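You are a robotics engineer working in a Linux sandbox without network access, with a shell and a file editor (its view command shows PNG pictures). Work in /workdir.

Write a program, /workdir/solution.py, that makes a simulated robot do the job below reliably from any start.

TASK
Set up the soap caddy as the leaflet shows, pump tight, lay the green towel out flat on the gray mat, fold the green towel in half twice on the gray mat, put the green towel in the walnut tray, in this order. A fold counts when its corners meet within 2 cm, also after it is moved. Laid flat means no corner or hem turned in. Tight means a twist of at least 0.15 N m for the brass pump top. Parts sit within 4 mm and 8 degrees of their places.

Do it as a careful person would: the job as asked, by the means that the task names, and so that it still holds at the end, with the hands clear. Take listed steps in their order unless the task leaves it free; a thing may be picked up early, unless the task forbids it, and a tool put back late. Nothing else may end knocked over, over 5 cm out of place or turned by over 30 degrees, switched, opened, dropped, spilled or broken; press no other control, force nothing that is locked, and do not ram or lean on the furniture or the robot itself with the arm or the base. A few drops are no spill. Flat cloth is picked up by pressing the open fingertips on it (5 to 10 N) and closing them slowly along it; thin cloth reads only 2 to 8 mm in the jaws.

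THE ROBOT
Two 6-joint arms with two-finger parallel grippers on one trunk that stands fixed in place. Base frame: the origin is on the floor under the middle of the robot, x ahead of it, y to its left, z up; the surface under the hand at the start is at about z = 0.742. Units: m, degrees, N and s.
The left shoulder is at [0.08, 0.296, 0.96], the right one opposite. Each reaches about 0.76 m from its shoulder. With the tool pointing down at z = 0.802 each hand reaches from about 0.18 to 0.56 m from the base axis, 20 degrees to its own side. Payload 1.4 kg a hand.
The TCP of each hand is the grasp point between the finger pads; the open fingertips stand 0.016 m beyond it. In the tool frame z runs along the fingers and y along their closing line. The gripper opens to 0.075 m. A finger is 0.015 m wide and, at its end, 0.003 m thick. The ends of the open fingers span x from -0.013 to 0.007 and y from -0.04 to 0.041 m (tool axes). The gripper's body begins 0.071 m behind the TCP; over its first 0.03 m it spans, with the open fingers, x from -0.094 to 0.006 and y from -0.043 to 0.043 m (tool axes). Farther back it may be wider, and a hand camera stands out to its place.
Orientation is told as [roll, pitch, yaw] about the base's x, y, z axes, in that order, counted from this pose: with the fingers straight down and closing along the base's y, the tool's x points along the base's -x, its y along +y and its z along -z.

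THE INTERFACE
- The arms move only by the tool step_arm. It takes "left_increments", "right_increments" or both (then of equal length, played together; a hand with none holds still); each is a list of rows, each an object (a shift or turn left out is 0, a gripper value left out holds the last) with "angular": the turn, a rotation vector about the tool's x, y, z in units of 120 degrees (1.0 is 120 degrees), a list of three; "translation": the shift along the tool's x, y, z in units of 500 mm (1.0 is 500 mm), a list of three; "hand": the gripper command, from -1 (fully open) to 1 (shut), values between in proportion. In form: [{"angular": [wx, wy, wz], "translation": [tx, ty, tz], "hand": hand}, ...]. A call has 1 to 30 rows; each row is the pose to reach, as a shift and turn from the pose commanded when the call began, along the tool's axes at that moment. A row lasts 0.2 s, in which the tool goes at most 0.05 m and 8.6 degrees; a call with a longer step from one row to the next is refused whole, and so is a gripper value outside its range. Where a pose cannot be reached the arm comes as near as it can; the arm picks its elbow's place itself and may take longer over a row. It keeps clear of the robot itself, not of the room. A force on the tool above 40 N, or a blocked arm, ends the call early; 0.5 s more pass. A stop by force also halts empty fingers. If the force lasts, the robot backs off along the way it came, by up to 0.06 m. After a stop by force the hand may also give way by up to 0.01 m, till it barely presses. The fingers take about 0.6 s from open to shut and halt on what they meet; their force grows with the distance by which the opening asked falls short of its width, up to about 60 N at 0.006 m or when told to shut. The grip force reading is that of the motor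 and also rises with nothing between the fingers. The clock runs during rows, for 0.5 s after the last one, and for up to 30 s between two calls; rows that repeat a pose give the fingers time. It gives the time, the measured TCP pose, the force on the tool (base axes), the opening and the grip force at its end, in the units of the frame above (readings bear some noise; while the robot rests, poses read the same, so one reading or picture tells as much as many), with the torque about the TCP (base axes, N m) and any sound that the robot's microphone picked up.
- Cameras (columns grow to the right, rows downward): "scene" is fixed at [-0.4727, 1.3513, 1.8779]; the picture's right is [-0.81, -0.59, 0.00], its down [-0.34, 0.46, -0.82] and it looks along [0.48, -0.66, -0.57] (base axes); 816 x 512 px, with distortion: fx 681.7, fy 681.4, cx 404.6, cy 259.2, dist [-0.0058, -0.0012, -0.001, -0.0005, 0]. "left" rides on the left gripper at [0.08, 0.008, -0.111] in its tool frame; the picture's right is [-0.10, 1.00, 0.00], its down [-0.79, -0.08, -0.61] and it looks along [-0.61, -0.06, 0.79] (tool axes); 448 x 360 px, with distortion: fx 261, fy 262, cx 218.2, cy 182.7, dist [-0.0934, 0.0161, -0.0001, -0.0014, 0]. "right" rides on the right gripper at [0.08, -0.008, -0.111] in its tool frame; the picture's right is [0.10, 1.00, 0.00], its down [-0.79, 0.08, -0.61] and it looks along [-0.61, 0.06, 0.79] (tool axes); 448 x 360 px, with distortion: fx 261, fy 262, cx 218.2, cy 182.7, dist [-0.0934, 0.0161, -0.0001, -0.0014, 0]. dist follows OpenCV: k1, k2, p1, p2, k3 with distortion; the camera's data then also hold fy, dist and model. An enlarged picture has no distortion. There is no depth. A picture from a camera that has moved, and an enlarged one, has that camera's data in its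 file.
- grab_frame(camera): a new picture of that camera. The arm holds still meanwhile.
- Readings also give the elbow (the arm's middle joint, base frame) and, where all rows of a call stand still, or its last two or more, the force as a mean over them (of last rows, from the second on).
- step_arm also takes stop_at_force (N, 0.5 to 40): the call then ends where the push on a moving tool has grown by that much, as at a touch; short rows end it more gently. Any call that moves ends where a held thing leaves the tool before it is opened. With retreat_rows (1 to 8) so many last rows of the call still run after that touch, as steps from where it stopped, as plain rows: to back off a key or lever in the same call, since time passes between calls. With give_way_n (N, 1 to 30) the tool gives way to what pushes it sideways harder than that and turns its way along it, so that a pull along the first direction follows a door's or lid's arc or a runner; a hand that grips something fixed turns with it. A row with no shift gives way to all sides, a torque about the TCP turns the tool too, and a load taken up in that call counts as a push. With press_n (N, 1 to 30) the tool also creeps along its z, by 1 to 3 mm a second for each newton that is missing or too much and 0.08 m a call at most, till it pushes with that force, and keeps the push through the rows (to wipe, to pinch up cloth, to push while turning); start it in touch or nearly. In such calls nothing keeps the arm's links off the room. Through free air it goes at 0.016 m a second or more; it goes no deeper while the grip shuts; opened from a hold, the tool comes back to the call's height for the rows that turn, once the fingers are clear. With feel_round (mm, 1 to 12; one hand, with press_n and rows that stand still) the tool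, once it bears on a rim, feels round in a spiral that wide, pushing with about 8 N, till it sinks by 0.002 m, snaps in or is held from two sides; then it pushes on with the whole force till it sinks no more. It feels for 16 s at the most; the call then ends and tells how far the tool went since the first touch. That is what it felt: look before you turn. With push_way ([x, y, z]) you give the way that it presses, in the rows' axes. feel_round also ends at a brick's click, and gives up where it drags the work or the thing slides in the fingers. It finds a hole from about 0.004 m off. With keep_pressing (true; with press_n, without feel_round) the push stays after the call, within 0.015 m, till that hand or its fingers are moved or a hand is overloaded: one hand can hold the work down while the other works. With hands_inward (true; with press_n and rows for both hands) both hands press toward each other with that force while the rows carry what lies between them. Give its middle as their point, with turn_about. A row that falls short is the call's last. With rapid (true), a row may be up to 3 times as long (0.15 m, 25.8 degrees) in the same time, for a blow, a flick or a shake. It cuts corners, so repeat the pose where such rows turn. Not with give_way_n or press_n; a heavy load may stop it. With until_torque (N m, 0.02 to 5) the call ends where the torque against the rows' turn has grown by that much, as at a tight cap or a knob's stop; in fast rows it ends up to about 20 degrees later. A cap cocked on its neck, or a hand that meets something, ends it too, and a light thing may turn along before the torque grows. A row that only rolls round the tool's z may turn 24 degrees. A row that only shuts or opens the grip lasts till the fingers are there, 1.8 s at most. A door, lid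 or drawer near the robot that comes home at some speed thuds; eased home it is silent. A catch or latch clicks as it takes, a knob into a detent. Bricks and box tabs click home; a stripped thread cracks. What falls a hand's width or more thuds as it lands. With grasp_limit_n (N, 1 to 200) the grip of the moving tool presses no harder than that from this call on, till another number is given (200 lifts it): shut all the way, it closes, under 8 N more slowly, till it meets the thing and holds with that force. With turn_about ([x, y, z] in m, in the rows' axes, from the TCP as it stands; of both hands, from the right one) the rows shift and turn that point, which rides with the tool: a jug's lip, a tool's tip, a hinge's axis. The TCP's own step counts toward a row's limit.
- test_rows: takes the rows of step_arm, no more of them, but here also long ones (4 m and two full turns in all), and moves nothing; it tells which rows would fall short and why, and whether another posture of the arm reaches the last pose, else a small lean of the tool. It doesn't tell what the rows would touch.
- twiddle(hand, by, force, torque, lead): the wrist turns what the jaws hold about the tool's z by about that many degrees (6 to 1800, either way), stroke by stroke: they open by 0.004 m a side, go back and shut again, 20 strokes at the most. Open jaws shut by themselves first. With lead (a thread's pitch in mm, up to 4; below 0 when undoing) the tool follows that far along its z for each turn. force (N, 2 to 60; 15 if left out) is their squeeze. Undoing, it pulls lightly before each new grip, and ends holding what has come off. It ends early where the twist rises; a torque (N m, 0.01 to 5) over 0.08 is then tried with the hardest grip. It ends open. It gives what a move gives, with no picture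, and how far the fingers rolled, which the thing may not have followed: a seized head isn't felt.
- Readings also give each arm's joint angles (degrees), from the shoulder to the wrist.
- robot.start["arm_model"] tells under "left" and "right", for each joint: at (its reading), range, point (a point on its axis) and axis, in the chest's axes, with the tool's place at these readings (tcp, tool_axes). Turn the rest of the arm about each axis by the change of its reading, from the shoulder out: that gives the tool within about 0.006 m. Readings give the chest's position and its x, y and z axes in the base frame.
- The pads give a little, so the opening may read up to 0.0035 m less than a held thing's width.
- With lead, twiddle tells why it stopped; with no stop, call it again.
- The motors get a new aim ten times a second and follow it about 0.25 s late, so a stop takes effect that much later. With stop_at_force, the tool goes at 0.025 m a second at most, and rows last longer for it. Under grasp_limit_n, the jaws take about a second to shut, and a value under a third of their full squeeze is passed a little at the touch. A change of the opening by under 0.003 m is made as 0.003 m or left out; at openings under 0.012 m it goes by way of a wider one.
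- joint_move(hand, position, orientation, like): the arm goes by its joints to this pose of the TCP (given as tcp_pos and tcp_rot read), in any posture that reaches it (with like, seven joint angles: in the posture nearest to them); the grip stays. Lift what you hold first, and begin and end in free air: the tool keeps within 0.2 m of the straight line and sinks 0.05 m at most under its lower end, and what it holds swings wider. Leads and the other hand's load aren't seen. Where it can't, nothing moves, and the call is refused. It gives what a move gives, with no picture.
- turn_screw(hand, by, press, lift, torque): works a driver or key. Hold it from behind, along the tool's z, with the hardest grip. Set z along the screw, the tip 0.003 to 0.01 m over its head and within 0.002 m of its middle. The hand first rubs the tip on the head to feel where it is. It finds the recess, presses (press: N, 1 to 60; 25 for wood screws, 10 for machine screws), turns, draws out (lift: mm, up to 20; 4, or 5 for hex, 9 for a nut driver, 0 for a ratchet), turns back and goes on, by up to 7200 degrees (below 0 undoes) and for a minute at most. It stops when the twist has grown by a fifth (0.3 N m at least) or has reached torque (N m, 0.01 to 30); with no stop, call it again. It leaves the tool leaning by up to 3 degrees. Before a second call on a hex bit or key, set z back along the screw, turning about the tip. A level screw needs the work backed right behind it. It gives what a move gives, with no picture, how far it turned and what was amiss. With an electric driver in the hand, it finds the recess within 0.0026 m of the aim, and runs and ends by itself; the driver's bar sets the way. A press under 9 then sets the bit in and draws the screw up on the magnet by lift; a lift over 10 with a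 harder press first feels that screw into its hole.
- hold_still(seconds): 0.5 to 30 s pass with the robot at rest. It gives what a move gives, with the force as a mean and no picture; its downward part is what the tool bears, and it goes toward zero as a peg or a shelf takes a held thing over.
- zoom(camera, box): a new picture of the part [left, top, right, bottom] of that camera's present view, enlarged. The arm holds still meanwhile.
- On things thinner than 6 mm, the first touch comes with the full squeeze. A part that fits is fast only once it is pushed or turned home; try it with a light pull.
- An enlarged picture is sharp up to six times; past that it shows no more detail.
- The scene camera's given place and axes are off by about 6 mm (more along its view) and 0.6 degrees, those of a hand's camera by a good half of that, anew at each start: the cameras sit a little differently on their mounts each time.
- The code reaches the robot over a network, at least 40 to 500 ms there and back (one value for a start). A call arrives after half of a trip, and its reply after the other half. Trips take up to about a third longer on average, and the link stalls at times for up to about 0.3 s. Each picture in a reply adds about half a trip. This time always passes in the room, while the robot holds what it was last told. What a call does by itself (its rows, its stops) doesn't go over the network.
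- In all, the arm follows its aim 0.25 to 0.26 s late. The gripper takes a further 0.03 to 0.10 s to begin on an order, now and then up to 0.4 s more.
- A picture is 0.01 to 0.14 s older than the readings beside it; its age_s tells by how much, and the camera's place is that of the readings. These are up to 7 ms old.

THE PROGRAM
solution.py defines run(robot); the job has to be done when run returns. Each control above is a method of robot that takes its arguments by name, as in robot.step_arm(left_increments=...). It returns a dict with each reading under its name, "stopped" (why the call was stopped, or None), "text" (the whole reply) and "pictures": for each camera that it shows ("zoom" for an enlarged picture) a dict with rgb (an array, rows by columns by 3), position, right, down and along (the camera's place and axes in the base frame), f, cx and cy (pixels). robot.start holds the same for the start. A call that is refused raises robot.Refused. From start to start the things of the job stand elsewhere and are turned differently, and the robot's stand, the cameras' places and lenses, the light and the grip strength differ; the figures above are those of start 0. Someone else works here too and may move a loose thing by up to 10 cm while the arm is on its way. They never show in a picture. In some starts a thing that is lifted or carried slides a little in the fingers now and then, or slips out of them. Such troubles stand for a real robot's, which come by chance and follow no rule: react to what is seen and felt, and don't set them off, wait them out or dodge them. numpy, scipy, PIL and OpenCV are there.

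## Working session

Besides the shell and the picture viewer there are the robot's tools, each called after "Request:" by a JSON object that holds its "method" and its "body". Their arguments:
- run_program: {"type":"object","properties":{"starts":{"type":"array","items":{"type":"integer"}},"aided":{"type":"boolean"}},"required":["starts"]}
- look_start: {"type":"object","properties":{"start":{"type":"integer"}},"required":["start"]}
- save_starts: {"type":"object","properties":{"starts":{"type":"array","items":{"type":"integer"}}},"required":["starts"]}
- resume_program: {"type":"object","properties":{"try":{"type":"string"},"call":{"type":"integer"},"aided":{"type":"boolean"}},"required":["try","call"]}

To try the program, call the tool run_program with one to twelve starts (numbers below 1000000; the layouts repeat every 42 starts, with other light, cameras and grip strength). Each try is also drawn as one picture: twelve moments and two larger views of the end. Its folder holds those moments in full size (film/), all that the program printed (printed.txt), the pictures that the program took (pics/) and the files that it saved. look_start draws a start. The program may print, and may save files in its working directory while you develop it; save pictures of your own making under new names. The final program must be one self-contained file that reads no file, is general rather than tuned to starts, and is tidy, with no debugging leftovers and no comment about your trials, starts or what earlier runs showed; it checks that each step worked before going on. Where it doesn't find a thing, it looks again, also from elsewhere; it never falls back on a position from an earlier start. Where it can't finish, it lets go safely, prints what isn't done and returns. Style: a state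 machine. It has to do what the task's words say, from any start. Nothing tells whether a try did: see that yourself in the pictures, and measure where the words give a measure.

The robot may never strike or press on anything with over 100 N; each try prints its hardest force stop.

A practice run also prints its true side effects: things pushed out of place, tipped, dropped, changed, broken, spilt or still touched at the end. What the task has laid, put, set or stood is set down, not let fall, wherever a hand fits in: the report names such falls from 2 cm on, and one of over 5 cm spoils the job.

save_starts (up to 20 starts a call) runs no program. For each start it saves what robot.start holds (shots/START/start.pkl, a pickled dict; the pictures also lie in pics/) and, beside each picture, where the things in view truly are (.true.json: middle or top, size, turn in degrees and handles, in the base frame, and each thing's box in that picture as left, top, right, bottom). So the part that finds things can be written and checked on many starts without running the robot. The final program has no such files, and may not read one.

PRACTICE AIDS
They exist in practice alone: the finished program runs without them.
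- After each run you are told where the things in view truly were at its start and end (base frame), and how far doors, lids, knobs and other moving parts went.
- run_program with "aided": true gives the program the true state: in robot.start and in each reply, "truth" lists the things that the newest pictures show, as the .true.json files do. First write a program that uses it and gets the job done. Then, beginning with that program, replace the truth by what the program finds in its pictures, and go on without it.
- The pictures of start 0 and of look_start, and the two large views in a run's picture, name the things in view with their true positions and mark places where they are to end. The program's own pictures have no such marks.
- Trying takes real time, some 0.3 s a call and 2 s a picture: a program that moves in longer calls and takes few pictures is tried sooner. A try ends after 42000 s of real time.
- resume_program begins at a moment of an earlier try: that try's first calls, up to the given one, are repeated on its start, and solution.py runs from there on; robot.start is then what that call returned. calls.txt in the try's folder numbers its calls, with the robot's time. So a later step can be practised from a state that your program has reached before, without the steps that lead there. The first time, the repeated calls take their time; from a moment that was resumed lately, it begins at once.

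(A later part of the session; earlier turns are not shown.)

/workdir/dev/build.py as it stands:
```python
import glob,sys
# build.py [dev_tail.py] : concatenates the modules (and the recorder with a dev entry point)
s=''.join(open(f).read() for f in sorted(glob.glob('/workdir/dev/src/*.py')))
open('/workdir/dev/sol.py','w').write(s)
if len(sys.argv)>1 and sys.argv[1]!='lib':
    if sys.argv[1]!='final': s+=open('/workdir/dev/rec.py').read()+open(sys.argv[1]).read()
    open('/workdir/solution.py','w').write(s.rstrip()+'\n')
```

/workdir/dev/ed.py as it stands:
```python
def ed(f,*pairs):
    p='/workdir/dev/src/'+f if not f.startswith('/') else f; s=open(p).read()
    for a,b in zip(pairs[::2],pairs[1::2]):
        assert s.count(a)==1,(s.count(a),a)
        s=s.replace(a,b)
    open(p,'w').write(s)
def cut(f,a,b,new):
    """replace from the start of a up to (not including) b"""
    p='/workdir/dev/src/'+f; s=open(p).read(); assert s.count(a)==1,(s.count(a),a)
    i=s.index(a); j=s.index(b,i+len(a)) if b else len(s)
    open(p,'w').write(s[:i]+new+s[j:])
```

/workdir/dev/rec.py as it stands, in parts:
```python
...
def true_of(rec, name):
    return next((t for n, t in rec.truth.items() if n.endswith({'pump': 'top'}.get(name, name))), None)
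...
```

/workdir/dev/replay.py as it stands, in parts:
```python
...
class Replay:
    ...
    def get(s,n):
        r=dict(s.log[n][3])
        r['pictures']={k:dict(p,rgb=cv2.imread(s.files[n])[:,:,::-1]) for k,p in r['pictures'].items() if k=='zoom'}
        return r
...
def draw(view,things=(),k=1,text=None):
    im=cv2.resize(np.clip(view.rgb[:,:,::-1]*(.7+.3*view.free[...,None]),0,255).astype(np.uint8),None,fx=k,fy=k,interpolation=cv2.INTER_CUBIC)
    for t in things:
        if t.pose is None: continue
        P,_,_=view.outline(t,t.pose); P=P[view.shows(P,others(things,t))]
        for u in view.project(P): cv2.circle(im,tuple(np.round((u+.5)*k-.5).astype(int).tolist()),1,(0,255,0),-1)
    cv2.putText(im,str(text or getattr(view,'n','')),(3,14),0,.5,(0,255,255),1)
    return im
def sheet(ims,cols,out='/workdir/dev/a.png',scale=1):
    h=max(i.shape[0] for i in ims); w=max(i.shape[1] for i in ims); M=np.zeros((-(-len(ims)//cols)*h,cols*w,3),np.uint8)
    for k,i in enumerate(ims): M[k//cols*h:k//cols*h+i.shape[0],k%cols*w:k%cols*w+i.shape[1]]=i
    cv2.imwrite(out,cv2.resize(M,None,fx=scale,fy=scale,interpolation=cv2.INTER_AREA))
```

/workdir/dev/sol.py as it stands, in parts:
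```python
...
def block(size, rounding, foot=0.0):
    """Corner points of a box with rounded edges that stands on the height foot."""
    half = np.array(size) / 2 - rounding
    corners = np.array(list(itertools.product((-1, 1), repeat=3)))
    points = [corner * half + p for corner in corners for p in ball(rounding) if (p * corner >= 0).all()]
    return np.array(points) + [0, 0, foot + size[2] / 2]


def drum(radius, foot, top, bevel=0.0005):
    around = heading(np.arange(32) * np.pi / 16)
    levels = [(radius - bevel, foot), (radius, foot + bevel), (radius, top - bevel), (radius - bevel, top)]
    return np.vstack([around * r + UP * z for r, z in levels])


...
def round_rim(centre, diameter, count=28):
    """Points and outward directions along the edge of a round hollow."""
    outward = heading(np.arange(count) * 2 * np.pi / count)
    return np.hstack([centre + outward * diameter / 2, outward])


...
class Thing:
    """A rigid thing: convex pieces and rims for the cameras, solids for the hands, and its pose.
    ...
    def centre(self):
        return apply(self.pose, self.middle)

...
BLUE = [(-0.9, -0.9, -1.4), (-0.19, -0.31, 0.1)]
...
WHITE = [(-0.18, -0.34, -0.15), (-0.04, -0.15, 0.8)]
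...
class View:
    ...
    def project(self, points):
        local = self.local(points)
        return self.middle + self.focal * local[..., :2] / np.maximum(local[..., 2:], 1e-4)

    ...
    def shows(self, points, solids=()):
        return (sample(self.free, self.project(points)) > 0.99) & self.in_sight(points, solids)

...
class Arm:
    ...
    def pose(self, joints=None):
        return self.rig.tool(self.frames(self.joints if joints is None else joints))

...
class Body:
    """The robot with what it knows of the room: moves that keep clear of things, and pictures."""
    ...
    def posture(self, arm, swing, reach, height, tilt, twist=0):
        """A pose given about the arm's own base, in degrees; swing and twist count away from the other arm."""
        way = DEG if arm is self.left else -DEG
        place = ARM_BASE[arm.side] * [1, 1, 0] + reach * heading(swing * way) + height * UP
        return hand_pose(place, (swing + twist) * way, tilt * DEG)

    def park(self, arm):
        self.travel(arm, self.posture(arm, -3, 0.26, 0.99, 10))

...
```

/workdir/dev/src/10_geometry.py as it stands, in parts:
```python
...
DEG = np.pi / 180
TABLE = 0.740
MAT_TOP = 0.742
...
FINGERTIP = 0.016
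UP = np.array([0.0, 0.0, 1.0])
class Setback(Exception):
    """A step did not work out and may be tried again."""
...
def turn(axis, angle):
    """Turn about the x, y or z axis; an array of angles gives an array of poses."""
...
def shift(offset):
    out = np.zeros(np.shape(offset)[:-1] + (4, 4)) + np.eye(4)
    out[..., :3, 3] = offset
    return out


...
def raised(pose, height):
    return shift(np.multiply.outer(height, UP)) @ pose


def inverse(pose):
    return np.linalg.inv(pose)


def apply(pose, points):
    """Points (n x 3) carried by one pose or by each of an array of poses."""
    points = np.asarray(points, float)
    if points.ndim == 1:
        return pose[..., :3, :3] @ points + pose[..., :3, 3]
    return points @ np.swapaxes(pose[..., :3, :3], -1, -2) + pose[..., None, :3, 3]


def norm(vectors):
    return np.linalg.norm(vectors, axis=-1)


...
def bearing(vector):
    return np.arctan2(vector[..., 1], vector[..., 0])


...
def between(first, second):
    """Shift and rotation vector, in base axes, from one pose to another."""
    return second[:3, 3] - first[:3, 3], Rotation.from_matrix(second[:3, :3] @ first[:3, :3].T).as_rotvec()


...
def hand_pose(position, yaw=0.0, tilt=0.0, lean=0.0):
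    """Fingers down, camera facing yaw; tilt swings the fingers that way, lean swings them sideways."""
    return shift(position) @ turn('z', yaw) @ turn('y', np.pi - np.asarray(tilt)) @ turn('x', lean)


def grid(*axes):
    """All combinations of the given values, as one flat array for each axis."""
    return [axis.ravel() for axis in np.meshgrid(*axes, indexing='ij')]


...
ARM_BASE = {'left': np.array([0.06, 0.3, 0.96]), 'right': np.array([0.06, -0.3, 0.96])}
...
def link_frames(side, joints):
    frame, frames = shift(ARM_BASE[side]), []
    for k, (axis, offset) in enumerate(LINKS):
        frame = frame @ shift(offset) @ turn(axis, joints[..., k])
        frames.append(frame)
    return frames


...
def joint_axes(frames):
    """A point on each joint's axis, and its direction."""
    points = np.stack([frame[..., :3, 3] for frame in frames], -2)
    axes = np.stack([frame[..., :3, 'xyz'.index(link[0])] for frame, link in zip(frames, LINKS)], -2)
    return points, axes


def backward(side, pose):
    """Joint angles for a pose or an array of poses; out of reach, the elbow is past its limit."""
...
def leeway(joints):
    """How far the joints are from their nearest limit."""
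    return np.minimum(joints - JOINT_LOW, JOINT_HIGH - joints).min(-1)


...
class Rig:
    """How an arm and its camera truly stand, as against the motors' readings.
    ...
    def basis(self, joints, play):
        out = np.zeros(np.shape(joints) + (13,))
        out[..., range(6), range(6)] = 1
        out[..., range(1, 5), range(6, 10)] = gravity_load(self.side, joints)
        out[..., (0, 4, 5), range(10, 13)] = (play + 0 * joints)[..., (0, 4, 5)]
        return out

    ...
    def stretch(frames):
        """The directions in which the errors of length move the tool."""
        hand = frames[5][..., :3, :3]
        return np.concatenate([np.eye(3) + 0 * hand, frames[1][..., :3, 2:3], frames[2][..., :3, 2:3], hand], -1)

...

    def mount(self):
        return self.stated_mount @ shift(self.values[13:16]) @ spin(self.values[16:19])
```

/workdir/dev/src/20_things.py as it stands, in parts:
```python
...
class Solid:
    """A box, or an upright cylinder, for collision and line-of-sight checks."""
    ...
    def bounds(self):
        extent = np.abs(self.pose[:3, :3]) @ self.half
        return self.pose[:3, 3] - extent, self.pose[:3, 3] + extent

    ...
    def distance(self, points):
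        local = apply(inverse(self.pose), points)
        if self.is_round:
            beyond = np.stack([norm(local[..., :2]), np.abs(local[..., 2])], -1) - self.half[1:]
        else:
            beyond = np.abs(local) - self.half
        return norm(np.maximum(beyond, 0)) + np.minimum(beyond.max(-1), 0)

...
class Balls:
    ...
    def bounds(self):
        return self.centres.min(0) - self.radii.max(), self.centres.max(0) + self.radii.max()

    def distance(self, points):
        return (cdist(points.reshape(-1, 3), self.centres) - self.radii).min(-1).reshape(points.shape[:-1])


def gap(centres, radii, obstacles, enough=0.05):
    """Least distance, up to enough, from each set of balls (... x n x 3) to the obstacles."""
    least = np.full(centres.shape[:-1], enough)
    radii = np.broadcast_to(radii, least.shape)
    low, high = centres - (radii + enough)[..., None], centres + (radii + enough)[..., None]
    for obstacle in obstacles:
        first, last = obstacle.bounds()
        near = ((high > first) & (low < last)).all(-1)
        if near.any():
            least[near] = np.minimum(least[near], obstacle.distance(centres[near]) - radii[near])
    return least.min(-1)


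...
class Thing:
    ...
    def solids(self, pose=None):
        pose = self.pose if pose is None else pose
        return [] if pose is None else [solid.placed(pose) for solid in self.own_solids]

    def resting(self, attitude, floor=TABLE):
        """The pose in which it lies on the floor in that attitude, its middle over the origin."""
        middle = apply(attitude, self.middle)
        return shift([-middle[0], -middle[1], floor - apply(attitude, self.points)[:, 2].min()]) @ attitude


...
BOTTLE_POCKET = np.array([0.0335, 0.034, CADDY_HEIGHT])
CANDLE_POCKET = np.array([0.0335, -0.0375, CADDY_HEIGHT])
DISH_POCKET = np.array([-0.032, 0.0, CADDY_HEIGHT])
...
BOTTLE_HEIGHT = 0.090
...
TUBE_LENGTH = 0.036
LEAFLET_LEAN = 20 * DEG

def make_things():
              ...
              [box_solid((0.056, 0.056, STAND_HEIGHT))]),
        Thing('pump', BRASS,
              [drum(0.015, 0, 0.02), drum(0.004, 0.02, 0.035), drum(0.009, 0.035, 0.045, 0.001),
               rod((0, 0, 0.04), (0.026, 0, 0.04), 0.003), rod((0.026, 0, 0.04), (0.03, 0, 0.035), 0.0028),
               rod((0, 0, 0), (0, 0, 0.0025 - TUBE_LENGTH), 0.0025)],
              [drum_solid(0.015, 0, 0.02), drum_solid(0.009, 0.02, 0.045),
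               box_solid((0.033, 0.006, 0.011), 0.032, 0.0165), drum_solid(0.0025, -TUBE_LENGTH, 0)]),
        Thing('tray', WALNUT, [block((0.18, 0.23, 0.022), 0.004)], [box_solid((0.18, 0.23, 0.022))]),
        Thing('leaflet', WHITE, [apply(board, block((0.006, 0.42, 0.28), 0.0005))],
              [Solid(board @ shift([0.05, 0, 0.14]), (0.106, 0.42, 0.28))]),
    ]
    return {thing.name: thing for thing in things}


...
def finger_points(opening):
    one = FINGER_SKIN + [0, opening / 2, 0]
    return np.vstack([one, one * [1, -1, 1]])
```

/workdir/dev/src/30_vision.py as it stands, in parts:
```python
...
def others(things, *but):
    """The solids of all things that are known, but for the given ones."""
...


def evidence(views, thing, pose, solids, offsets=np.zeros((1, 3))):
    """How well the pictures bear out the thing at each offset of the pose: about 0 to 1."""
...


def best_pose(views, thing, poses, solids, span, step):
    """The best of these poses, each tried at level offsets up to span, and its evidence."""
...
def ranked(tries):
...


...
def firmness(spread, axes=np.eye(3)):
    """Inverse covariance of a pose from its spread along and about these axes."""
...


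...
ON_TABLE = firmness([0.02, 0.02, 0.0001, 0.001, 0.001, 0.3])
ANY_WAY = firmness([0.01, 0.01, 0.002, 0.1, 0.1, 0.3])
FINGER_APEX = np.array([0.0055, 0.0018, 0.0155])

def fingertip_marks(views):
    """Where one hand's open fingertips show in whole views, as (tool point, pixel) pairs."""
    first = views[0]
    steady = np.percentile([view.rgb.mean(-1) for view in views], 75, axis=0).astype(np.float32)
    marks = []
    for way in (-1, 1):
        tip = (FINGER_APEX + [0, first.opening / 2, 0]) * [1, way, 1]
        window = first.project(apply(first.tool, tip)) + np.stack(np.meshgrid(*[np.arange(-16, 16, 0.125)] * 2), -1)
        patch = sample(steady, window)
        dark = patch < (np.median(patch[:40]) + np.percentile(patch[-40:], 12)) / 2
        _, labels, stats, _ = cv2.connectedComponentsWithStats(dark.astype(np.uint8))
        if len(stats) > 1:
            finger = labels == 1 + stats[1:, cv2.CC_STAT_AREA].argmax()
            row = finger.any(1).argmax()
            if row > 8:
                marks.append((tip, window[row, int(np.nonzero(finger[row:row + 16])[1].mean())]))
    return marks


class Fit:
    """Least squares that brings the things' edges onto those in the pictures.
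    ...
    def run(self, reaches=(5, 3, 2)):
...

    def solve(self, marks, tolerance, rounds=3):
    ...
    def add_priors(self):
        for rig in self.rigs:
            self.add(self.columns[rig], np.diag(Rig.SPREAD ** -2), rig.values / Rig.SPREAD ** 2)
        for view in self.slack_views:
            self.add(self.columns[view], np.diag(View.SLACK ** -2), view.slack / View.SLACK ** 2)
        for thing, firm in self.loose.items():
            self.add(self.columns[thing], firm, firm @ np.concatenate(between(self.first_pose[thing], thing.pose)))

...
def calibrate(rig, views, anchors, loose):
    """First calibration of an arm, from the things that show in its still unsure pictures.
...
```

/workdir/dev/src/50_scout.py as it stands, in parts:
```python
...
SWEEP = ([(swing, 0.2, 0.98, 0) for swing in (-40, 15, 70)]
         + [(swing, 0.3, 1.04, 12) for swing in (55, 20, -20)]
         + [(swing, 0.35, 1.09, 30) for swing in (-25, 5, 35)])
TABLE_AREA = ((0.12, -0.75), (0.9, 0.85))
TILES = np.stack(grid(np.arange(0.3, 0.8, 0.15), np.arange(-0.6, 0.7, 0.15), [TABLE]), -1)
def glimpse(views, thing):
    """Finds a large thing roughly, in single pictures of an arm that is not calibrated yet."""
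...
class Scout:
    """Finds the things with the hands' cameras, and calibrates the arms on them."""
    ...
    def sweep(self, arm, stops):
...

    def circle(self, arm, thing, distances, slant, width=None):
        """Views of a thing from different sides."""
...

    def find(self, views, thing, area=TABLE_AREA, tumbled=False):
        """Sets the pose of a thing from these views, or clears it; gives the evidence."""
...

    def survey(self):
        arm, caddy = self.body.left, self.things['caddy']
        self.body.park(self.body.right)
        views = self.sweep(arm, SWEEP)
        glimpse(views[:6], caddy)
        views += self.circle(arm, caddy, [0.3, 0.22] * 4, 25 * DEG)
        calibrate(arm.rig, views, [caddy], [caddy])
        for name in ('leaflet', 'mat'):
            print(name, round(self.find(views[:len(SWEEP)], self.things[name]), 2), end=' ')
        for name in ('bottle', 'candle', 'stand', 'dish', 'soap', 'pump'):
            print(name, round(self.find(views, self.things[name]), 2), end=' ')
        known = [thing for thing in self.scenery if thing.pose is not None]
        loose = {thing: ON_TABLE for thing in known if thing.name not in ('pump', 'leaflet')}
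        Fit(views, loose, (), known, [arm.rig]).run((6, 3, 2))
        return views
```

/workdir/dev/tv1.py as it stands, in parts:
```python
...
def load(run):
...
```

View /workdir/dev/a.png

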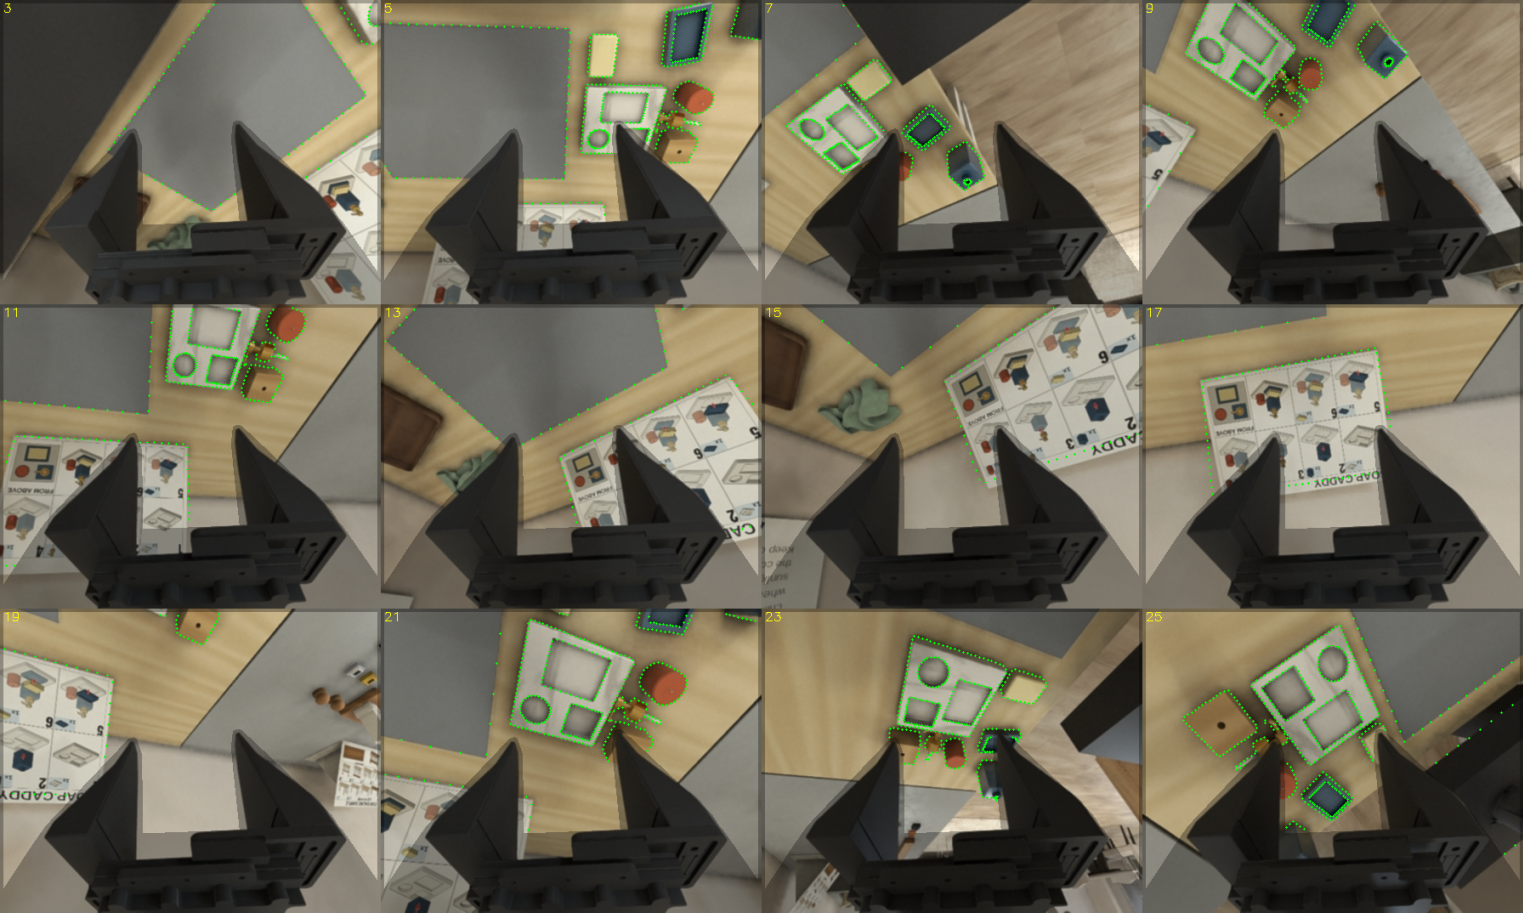

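```bash
cd /workdir/dev; python - <<'E'
from ed import *
ed('10_geometry.py','''    def mount(self):''','''    def firmness(self):
        """Inverse covariance of the values: each is small, and so is their effect on the TCP's usual place."""
        place = ARM_BASE[self.side] + [0.33, 0, -0.12]
        joints = backward(self.side, hand_pose(place))
        frames = link_frames(self.side, joints)
        pivots, axes = joint_axes(frames)
        effect = np.hstack([np.cross(axes, place - pivots).T @ self.basis(joints, 0), np.zeros((3, 6)),
                            self.stretch(frames)])
        return np.diag(self.SPREAD ** -2) + effect.T @ effect / 0.004 ** 2

    def mount(self):''')
ed('30_vision.py',"np.diag(Rig.SPREAD ** -2), rig.values / Rig.SPREAD ** 2)","rig.firmness(), rig.firmness() @ rig.values)")
E
python build.py; cat > o2.py <<'E'
exec(open('/workdir/dev/replay.py').read())
for f in sorted(glob.glob('/tmp/sv_*')):
    V,T,tr=pickle.load(open(f,'rb')); l=T['leaflet']; A=list(T.values())
    best=[]
    for lean in range(14,30,2):
      for h in (.27,.28,.29,.3):
        board = shift([0.003, 0, 0]) @ turn('y', lean*DEG)
        m=Thing('l',WHITE,[apply(board, block((0.004, 0.42, h), 0.0005))],[])
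        p,s=best_pose(V[:9],m,l.pose@turn('z',np.array([-2,-1,0,1,2])*DEG),[],.016,.002); best.append(((lean,h,p),s))
    (lean,h,p),s=ranked(best)[0]
    off=T['caddy'].centre()-tr['marble soap caddy']['centre']; g=tr['soap caddy leaflet']
    print(f[-12:],lean,h,round(s,2),apply(inverse(p),g['centre']+off)*1e3,g['size'],bearing(p[:3,0])/DEG-90-g['yaw'])
    b=T['bottle']; r=[]
    for h in np.arange(.072,.081,.001):
        m=Thing('b',BLUE,[block((0.05, 0.05, h), 0.002), drum(0.010, h, .09)],[],[round_rim(UP*.09,.012,16)]); m.pose=b.pose
        Fit(V,{m:ON_TABLE},(),[t for t in A if t is not b],known_cameras=True).run((3,2)); r.append(evidence(V,m,m.pose,others(A,b))[0])
    print('  bottle',np.array(r)*100)
E
export OMP_NUM_THREADS=1; python o2.py
```

```text
_start23.pkl 28 0.3 0.76 [ 94.9   1.2 132.9] [0.42, 0.193, 0.265] 0.0
  bottle [67.9 69.4 70.4 71.  70.9 70.5 69.2 66.  62.  59.3]
_start15.pkl 26 0.3 0.73 [ 93.2  -1.9 133. ] [0.42, 0.193, 0.265] 1.0
  bottle [60.2 61.7 63.4 64.3 64.5 63.4 61.3 59.2 56.6 53.6]
_start19.pkl 26 0.3 0.8 [ 93.7  -1.3 133. ] [0.42, 0.193, 0.265] 1.0
  bottle [51.7 51.7 51.4 52.3 52.7 51.9 52.  51.5 50.  49. ]
_start30.pkl 26 0.3 0.8 [ 94.4  -0.3 133. ] [0.42, 0.193, 0.265] 0.0
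  bottle [54.5 56.3 57.1 58.3 57.8 58.2 56.9 55.5 53.5 51. ]
_start36.pkl 26 0.3 0.69 [ 96.7   2.1 133. ] [0.42, 0.193, 0.265] 0.0
  bottle [65.1 66.5 67.7 67.8 68.  67.4 66.  64.1 61.8 60.1]
_start39.pkl 28 0.3 0.82 [ 94.4   0.8 133. ] [0.42, 0.193, 0.265] 0.0
  bottle [46.5 47.7 48.8 49.1 49.1 49.5 49.5 49.1 49.  48. ]
```

```bash
cd /workdir/dev; python - <<'E'
from ed import *
ed('20_things.py','LEAFLET_LEAN = 20 * DEG','LEAFLET_LEAN = 27 * DEG',
"[apply(board, block((0.006, 0.42, 0.28), 0.0005))],\n              [Solid(board @ shift([0.05, 0, 0.14]), (0.106, 0.42, 0.28))]",
"[apply(board, block((0.004, 0.42, 0.297), 0.0005))],\n              [Solid(board @ shift([0.08, 0, 0.15]), (0.166, 0.422, 0.3))]",
"board = shift([0.003, 0, 0]) @ turn","board = turn")
cut('50_scout.py','    def survey(self):',None,'''    def survey(self):
        """Calibrates the left arm on the caddy and finds what stands around it."""
        arm, caddy = self.body.left, self.things['caddy']
        self.body.park(self.body.right)
        views = self.sweep(arm, SWEEP)
        glimpse(views[:6], caddy)
        views += self.circle(arm, caddy, [0.3, 0.22] * 4, 25 * DEG)
        calibrate(arm.rig, views, [caddy], [caddy])
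        for name in ('leaflet', 'mat'):
            self.find(views[:len(SWEEP)], self.things[name])
        for name in PARTS:
            self.find(views, self.things[name])
        loose = {thing: usual_freedom(thing) for thing in self.scenery if thing.pose is not None}
        Fit(views, loose, (), self.scenery, [arm.rig]).run((6, 3, 2))
        del self.body.unseen['table']
        if self.things['leaflet'].pose is not None:
            del self.body.unseen['ahead']
        return views

    def confirm(self, views, thing, reaches=(8, 4, 2)):
        """Fits a thing anew in these views; tells whether it is still about where it was."""
        before = thing.pose
        Fit(views, {thing: usual_freedom(thing)}, (), self.scenery, known_cameras=True).run(reaches)
        score = evidence(views, thing, thing.pose, self.body.solids(thing))[0]
        print('confirm', thing.name, round(score, 2), np.concatenate(between(before, thing.pose)) * 1e3)  # DEV
        if score < 0.3:
            thing.pose = before
        return score >= 0.3

    def inspect(self, arm, thing):
        """Looks closely at a part from two sides."""
        views = self.circle(arm, thing, [0.2, 0.2], 20 * DEG, 0.15)
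        poses = [thing.pose]
        if thing.name == 'pump':
            poses = thing.pose @ turn('z', np.arange(0, 360, 10) * DEG)
        thing.pose = best_pose(views, thing, poses, self.body.solids(thing), 0.004, 0.001)[0]
        if not self.confirm(views, thing, (5, 3, 2)):
            raise Setback(f'the {thing.name} is not where it was')


''')
ed('50_scout.py','TABLE_AREA = ',"PARTS = ('bottle', 'candle', 'stand', 'dish', 'soap', 'pump')\nTABLE_AREA = ")
ed('30_vision.py','''def fingertip_marks(''','''def usual_freedom(thing):
    """How firmly a thing at rest keeps its pose in a fit."""
    if thing.name == 'candle' and abs(thing.pose[2, 2]) > 0.9:
        return firmness([0.02, 0.02, 0.0001, 0.001, 0.001, 0.001])
    return ANY_WAY if thing.name == 'pump' else ON_TABLE


def fingertip_marks(''',"ANY_WAY = firmness([0.01, 0.01, 0.002, 0.1, 0.1, 0.3])","ANY_WAY = firmness([0.01, 0.01, 0.0005, 0.05, 0.05, 0.1])")
E
cat > src/60_parts.py <<'E'
# ---------------------------------------------------------------- handling the parts

PAD = np.array([-0.001, 0.0, 0.009])
SPOUT = np.array([[0.018, 0, 0.04], [0.026, 0, 0.04], [0.031, 0, 0.035]])
HOLDS = {'bottle': [(range(0, 360, 90), 0.050, (0.050, 0.062))],
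         'candle': [(range(0, 360, 15), 0.042, (0.030, 0.040))],
         'dish': [((90, 270), 0.056, (0.015, 0.017, 0.019))],
         'soap': [((90, 270), 0.040, (0.018, 0.020, 0.022)), ((0, 180), 0.060, (0.018, 0.020, 0.022))],
         'pump': [(range(0, 360, 12), 0.030, (0.011, 0.015))]}
SEATS = {'bottle': ('caddy', BOTTLE_POCKET, 0.014, 90), 'candle': ('caddy', CANDLE_POCKET, 0.008, 15),
         'dish': ('caddy', DISH_POCKET, 0.006, 180), 'soap': ('dish', 0.018 * UP, 0.010, 180),
         'pump': ('bottle', (BOTTLE_HEIGHT + TUBE_LENGTH) * UP, TUBE_LENGTH + 0.004, 15)}


def spout_room(grips):
    """How far the pump's spout stays from fingers that hold its collar, for tool poses in its frame."""
    x, y, z = np.moveaxis(apply(inverse(grips), SPOUT), -1, 0)
    return np.max([x - 0.006, z - FINGERTIP, (z - x - 0.024) * 0.7, 0.016 - np.abs(y)], 0).min(-1) - 0.003


def shortfall(value, least, plenty):
    """A cost that is nothing at plenty, rises to 4 toward the least, and is endless below it."""
    return np.where(value < least, np.inf, 4 * np.clip((plenty - value) / (plenty - least), 0, 1) ** 2)


class Grips:
    """The ways to hold a part: tool poses in its own frame, widths between the jaws, and costs."""

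    def __init__(self, thing):
        poses, widths, costs = [], [], []
        for yaws, width, heights in HOLDS[thing.name]:
            offsets = (0, -0.012, 0.012) if thing.name == 'dish' else (0,)
            yaw, tilt, height, offset = grid(np.array(yaws) * DEG, np.arange(-150, 151, 6) * DEG, heights, offsets)
            poses.append(hand_pose(np.stack([0 * offset, offset, height], -1), yaw, tilt) @ shift(-PAD))
            widths.append(np.full(len(yaw), width))
            costs.append((height - heights[0]) / np.ptp(heights) + 30 * np.abs(offset) + (width > 0.058))
        self.poses, self.widths, self.costs = np.vstack(poses), np.concatenate(widths), np.concatenate(costs)
        if thing.name == 'pump':
            self.costs += shortfall(spout_room(self.poses), 0.001, 0.008)


class Seat:
    """Where a part belongs in another thing: the poses that count, and how deep it goes in."""

    def __init__(self, things, name):
        base, mouth, self.depth, period = SEATS[name]
        self.part, self.base = things[name], things[base]
        self.own_poses = shift(mouth - self.depth * UP) @ turn('z', np.arange(0, 360, period) * DEG)

    def poses(self):
        return self.base.pose @ self.own_poses

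    def misfit(self):
        """Shift and turn from the nearest pose that counts to the part's own."""
        return min((between(pose, self.part.pose) for pose in self.poses()), key=lambda both: norm(both[1]))


class Fitter:
    """Takes up the parts with the left hand and puts them in their seats."""
    SQUEEZE = 25

    def __init__(self, body, scout):
        self.body, self.scout, self.arm, self.things = body, scout, body.left, body.things

    def effort(self, thing, pose, grips, among):
        """For each grip, the cost of holding the thing so at this pose, and of coming down to it."""
        arm, costs = self.arm, np.full(len(grips.costs), np.inf)
        tools = pose @ grips.poses
        some = np.nonzero(np.isfinite(among) & (tools[:, 2, 2] < -0.15) & (np.abs(tools[:, 2, 1]) < 0.4))[0]
        joints = np.stack([arm.solve(raised(tools[some], height)) for height in (0, 0.025, 0.06)], 1)
        reach = shortfall(leeway(joints).min(1), 1 * DEG, 10 * DEG) / 2
        obstacles = self.body.obstacles(arm, thing)
        for width in np.unique(grips.widths):
            these = np.isfinite(reach) & (grips.widths[some] == width)
            room = arm.room(joints[these], obstacles, finger_points(width + 0.008)).min(1)
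            slant = np.arccos(-tools[some[these], 2, 2].clip(-1, 1))
            costs[some[these]] = (reach[these] + shortfall(room, 0.0005, 0.008) + 0.6 * slant ** 2
                                  + 0.6 * joints[these, 0, 4] ** 2 + 0.1 * joints[these, 0, 5] ** 2)
        return costs

    def plan(self, seat):
        """The grip, its width and the seat's pose to use; or, with no pose's number, a stopover on the mat."""
        thing, grips = seat.part, Grips(seat.part)
        taking = grips.costs + self.effort(thing, thing.pose, grips, grips.costs)
        setting = np.array([self.effort(thing, pose, grips, grips.costs) for pose in seat.poses()])
        number, grip = np.unravel_index((taking + setting).argmin(), setting.shape)
        cost, stopover = taking[grip] + setting[number, grip], None
        if not cost < taking.min() + setting.min() + 5:
            rest = thing.resting(thing.pose if thing.name == 'pump' else np.eye(4), MAT_TOP)
            spot = apply(self.things['mat'].pose, [0, 0.07, -TABLE])
            spot[0] += np.clip(0.36 - spot[0], -0.08, 0.08)
            for pose in shift(spot) @ turn('z', np.arange(0, 360, 15) * DEG) @ rest:
                there = self.effort(thing, pose, grips, grips.costs)
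                total = (taking + there).min() + (grips.costs + there + setting.min(0)).min() + 1
                if total < cost:
                    cost, grip, number, stopover = total, (taking + there).argmin(), None, pose
        if not np.isfinite(cost):
            raise Setback(f'no way to take the {thing.name}')
        print('plan', thing.name, round(cost, 1), round(taking[grip], 1), number, self.arm.solve(thing.pose @ grips.poses[grip]) / DEG, self.arm.solve((seat.poses()[number] if stopover is None else stopover) @ grips.poses[grip]) / DEG)  # DEV
        return grips.poses[grip], grips.widths[grip], number, stopover


E
python build.py; cat > o3.py <<'E'
exec(open('/workdir/dev/replay.py').read())
import json
np.set_printoptions(precision=0)
def world(i):
    class R: start=pickle.load(open(f'/workdir/shots/{i}/start.pkl','rb'))
    b=Body(R); b.unseen={}; b.right.joints=b.right.solve(b.posture(b.right,-3,.26,.99,10))
    tr={}
    for f in glob.glob(f'/workdir/shots/{i}/pics/*.true.json'):
        d=json.load(open(f)); d=d if isinstance(d,list) else next(v for v in d.values() if isinstance(v,list))
        for t in d: tr[t['name']]=t
    R.truth=tr
    for t in b.things.values():
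        g=true_of(R,t.name)
        if not g: continue
        c=np.array(g.get('centre',g.get('top'))); t.pose=shift([c[0],c[1],TABLE])@turn('z',(g['yaw']+90)*DEG)
        if t.name=='leaflet': t.pose=t.pose@shift([-.094,0,0])
        if t.name=='pump':
            if g['tilt']>50: t.pose=shift([c[0],c[1],0])@turn('z',(g['yaw']+(90 if i%2 else -90))*DEG)@t.resting(turn('y',101*DEG)@turn('z',(280 if i%2 else 80)*DEG))
            else: t.pose=shift([c[0],c[1],.78])@turn('z',g['yaw']*DEG)@shift([-.009,0,0])
    if b.things['leaflet'].pose is None: b.things['leaflet'].pose=b.things['mat'].pose@shift([.22,.06,0])
    return b
if __name__=='__main__':
  for i in range(int(sys.argv[1]),int(sys.argv[2])):
    b=world(i); f=Fitter(b,Scout(b)); t0=time.time(); print('--',i)
    for n in ('bottle','pump','candle','dish','soap'):
        s=Seat(b.things,n)
        try:
            if s.part.pose is not None: f.plan(s)
        except Setback as e: print('FAIL',e)
        s.part.pose=s.poses()[0]
    print('time',round(time.time()-t0))
E
export OMP_NUM_THREADS=1; python o3.py 0 3
```

```text
-- 0
plan bottle 0.0 0.0 0 [ 50.  23. 122.  36.  -0. -20.] [  7.  31. 105.  43.   0.   7.]
plan pump 2.8 1.8 12 [ 45.  59.  72.  58.  46. 109.] [-20.  46.  99.  66. -47.  51.]
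plan candle 0.0 0.0 16 [ 35.  34. 108.  37.   0.   1.] [ -4.  33. 107.  40.  -0.  -4.]
plan dish 5.0 2.1 0 [  8.  14. 148.  23.  -2.  22.] [-11.  18. 136.  27.  -6.  79.]
plan soap 2.6 1.0 0 [ -6.  21. 139.  32.   3. -12.] [-15.  18. 134.  31. -12.  75.]
time 18
-- 1
plan bottle 0.0 0.0 0 [ 57.  31. 109.  40.  -0. -12.] [ 14.  33. 103.  44.   0.  14.]
plan pump 3.0 1.9 1 [ 54.  59.  73.  67.  44. 110.] [-11.  44. 102.  59. -49.  58.]
plan candle 0.0 0.0 6 [28. 67. 46. 61.  0.  4.] [  4.  28. 114.  32.   0.   4.]
plan dish 3.4 0.2 0 [ 39.  21. 136.  23.   0.  40.] [  4.  17. 137.  26.   0.  94.]
plan soap 2.6 1.4 0 [  2.  16. 144.  26.  -1.  11.] [ -0.  15. 136.  29.  -6.  90.]
time 16
-- 2
plan bottle 0.2 0.1 0 [18. 59. 58. 50. 12. 39.] [ 15.  28. 111.  24.   4.  14.]
plan pump 3.8 0.6 None [ 33.  69.  45.  52.  -2. -42.] [-26.  27. 125.  15.  -1. -41.]
plan candle 0.0 0.0 7 [32. 45. 89. 46. -0. -2.] [ 3. 42. 91. 47.  0.  3.]
plan dish 2.7 1.4 1 [ 38.  31. 116.  28.   4.  36.] [  4.  24. 123.  33.   6.  94.]
plan soap 2.2 1.0 0 [ 12.  23. 133.  31.  -0.   3.] [ -0.  23. 124.  33.  -6.  90.]
time 18
```

```bash
cd /workdir/dev; python - <<'E'
from ed import *
ed('60_parts.py',"'candle': [(range(0, 360, 15), 0.042","'candle': [(range(0, 360, 30), 0.042","CANDLE_POCKET, 0.008, 15)","CANDLE_POCKET, 0.008, 30)")
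ed('20_things.py','''    low, high = centres - (radii + enough)[..., None], centres + (radii + enough)[..., None]
    for obstacle in obstacles:
        first, last = obstacle.bounds()
        near = ((high > first) & (low < last)).all(-1)
        if near.any():
            least[near] = np.minimum(least[near], obstacle.distance(centres[near]) - radii[near])
    return least.min(-1)
''','''    least, radii, points = least.ravel(), radii.ravel(), centres.reshape(-1, 3)
    low, high = points.T - radii - enough, points.T + radii + enough
    for obstacle in obstacles:
        first, last = obstacle.bounds()
        near = np.nonzero((low[2] < last[2]) & (high[2] > first[2]))[0]
        for k in (0, 1):
            near = near[(low[k, near] < last[k]) & (high[k, near] > first[k])]
        if len(near):
            least[near] = np.minimum(least[near], obstacle.distance(points[near]) - radii[near])
    return least.reshape(centres.shape[:-1]).min(-1)
''','enough=0.05','enough=0.032')
E
python build.py; export OMP_NUM_THREADS=1; (python o3.py 0 20 > /tmp/a.txt & python o3.py 20 40 > /tmp/b.txt; wait); cat /tmp/a.txt /tmp/b.txt | awk '/^--/{printf "\n%s:",$2} /^plan/{printf " %s %s/%s%s",substr($2,1,3),$3,$4,($5=="None"?"*":"")} /FAIL/{printf " FAIL-%s",$NF} /time/{printf " t%s",$2}'
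```

```text
0: bot 0.0/0.0 pum 2.8/1.8 can 0.0/0.0 dis 5.0/2.1 soa 2.6/1.0 t4
1: bot 0.0/0.0 pum 3.0/1.9 can 0.0/0.0 dis 3.4/0.2 soa 2.6/1.4 t3
2: bot 0.2/0.1 pum 3.8/0.6* can 0.0/0.0 dis 2.7/1.4 soa 2.2/1.0 t4
3: bot 0.0/0.0 pum 1.4/1.4 can 0.0/0.0 dis 2.9/1.5 soa 2.5/1.2 t3
4: bot 0.0/0.0 pum 2.7/1.2 can 0.0/0.0 dis 2.7/1.4 soa 2.3/1.0 t3
5: bot 0.0/0.0 FAIL-pump can 0.0/0.0 dis 2.6/1.4 soa 2.2/1.0 t3
6: bot 0.3/0.1 pum 3.8/0.4* can 0.0/0.0 dis 2.7/1.5 soa 2.2/1.0 t4
7: bot 0.0/0.0 pum 2.4/1.3 can 0.0/0.0 dis 6.2/1.7 soa 2.2/1.0 t3
8: bot 0.0/0.0 pum 2.7/1.7 can 0.0/0.0 dis 3.4/0.5 soa 6.0/4.5 t4
9: bot 0.0/0.0 pum 4.2/0.5* can 0.7/0.5 dis 3.7/0.9 soa 2.4/1.1 t4
10: bot 0.0/0.0 pum 3.7/2.2 can 0.3/0.1 dis 2.8/1.4 soa 2.4/1.2 t3
11: bot 0.0/0.0 pum 3.1/1.4 can 0.0/0.0 dis 2.8/1.4 soa 2.3/1.0 t3
12: bot 0.0/0.0 pum 3.1/0.1* can 0.0/0.0 dis 2.6/1.4 soa 2.2/1.0 t4
13: bot 0.0/0.0 pum 2.4/1.4 can 0.1/0.1 dis 3.4/0.5 soa 2.6/1.0 t3
14: bot 0.3/0.2 pum 2.9/0.0* can 0.0/0.0 dis 3.0/1.4 soa 2.2/1.0 t3
15: bot 0.0/0.0 FAIL-pump can 0.0/0.0 dis 2.6/1.4 soa 2.2/1.0 t3
16: bot 0.0/0.0 pum 2.2/1.2 can 0.1/0.0 dis 4.1/1.0 soa 2.2/1.1 t3
17: bot 0.0/0.0 pum 4.5/0.7* can 0.2/0.1 dis 2.8/1.4 soa 2.3/1.0 t4
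18: bot 0.1/0.1 pum 4.3/0.5* can 0.0/0.0 dis 3.0/0.0 soa 2.2/1.1 t4
19: bot 0.0/0.0 FAIL-pump can 0.0/0.0 dis 3.8/0.9 soa 2.6/1.0 t5
20: bot 0.2/0.1 pum 3.2/1.5 can 0.0/0.0 dis 2.7/1.4 soa 2.2/1.0 t4
21: bot 0.7/0.3 pum 3.7/0.1* can 0.0/0.0 dis 2.6/1.4 soa 2.2/1.0 t3
22: bot 0.0/0.0 FAIL-pump can 0.1/0.0 dis 2.7/1.5 soa 2.2/1.0 t3
23: bot 0.0/0.0 pum 1.0/1.0 can 0.0/0.0 dis 2.6/1.4 soa 2.2/1.0 t3
24: bot 0.0/0.0 pum 2.7/1.5 can 0.0/0.0 dis 2.6/1.4 soa 2.3/1.2 t3
25: bot 0.0/0.0 pum 4.4/0.8* can 0.0/0.0 dis 2.9/1.6 soa 2.3/1.0 t5
26: bot 0.3/0.2 FAIL-pump can 0.0/0.0 dis 2.7/1.4 soa 2.2/1.0 t4
27: bot 0.0/0.0 pum 2.9/1.8 can 0.0/0.0 dis 2.8/1.4 soa 2.7/1.4 t4
28: bot 0.0/0.0 pum 2.6/1.0 can 0.0/0.0 dis 2.7/1.4 soa 2.2/1.0 t3
29: bot 0.0/0.0 pum 3.8/1.4 can 0.1/0.1 dis 2.8/1.4 soa 2.3/1.0 t3
30: bot 0.2/0.1 pum 4.4/1.3* can 0.0/0.0 dis 2.8/1.4 soa 2.4/1.1 t4
31: bot 0.0/0.0 pum 1.2/1.1 can 0.6/0.2 dis 3.0/1.4 soa 2.2/1.0 t3
32: bot 0.1/0.0 pum 4.7/1.0* can 0.0/0.0 dis 2.7/1.4 soa 2.2/1.0 t5
33: bot 0.0/0.0 pum 2.3/1.8 can 0.0/0.0 dis 2.7/1.5 soa 2.4/1.2 t3
34: bot 0.0/0.0 pum 2.4/1.2 can 0.0/0.0 dis 3.2/1.9 soa 2.2/1.0 t3
35: bot 0.0/0.0 pum 3.1/0.4* can 0.0/0.0 dis 2.6/1.4 soa 2.2/1.0 t4
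36: bot 0.0/0.0 FAIL-pump can 0.0/0.0 dis 2.7/1.4 soa 2.2/1.0 t4
37: bot 0.0/0.0 FAIL-pump can 0.0/0.0 dis 3.5/0.9 soa 2.3/1.2 t4
38: bot 0.9/0.6 pum 3.5/0.0* can 0.0/0.0 dis 2.6/1.4 soa 2.2/1.0 t4
39: bot 0.0/0.0 FAIL-pump can 0.0/0.0 dis 3.9/1.0 soa 2.6/1.0 t5
```

```bash
cd /workdir/dev; cat > o2.py <<'E'
exec(open('/workdir/dev/replay.py').read())
ims=[]
for f in sorted(glob.glob('/tmp/sv_*')):
    V,T,tr=pickle.load(open(f,'rb')); p=T['pump']; A=list(T.values()); c=p.centre()
    W=sorted([v for v in V if v.shows(apply(p.pose,p.points[::10]),others(A,p)).mean()>.6],key=lambda v:norm(v.eye-c))[:3]
    print(f[-12:],p.pose[:3,0]*10,p.pose[:3,2]*10)
    for v in (W*3)[:3]:
        im=cv2.copyMakeBorder(draw(v,[p],3),130,130,130,130,0); u=(v.project(c)*3).astype(int); im=im[u[1]:u[1]+260,u[0]:u[0]+260].copy(); cv2.putText(im,f[-6:-4],(3,14),0,.5,(0,255,255)); ims.append(im)
sheet(ims,6)
E
python o2.py
```

```text
_start23.pkl [-6.4 -7.7 -0. ] [-0. -0. 10.]
_start15.pkl [ 6.4 -7.5 -1.7] [-7.6 -6.2 -1.9]
_start19.pkl [ 9.8 -0.3 -1.7] [-0.7 -9.8 -1.9]
_start30.pkl [ 5.8  7.9 -1.7] [ 7.7 -6.1 -1.9]
_start36.pkl [-8.6 -4.9 -1.7] [-4.6  8.7 -1.9]
_start39.pkl [-5.5 -8.2 -1.7] [-8.   5.7 -1.9]
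```

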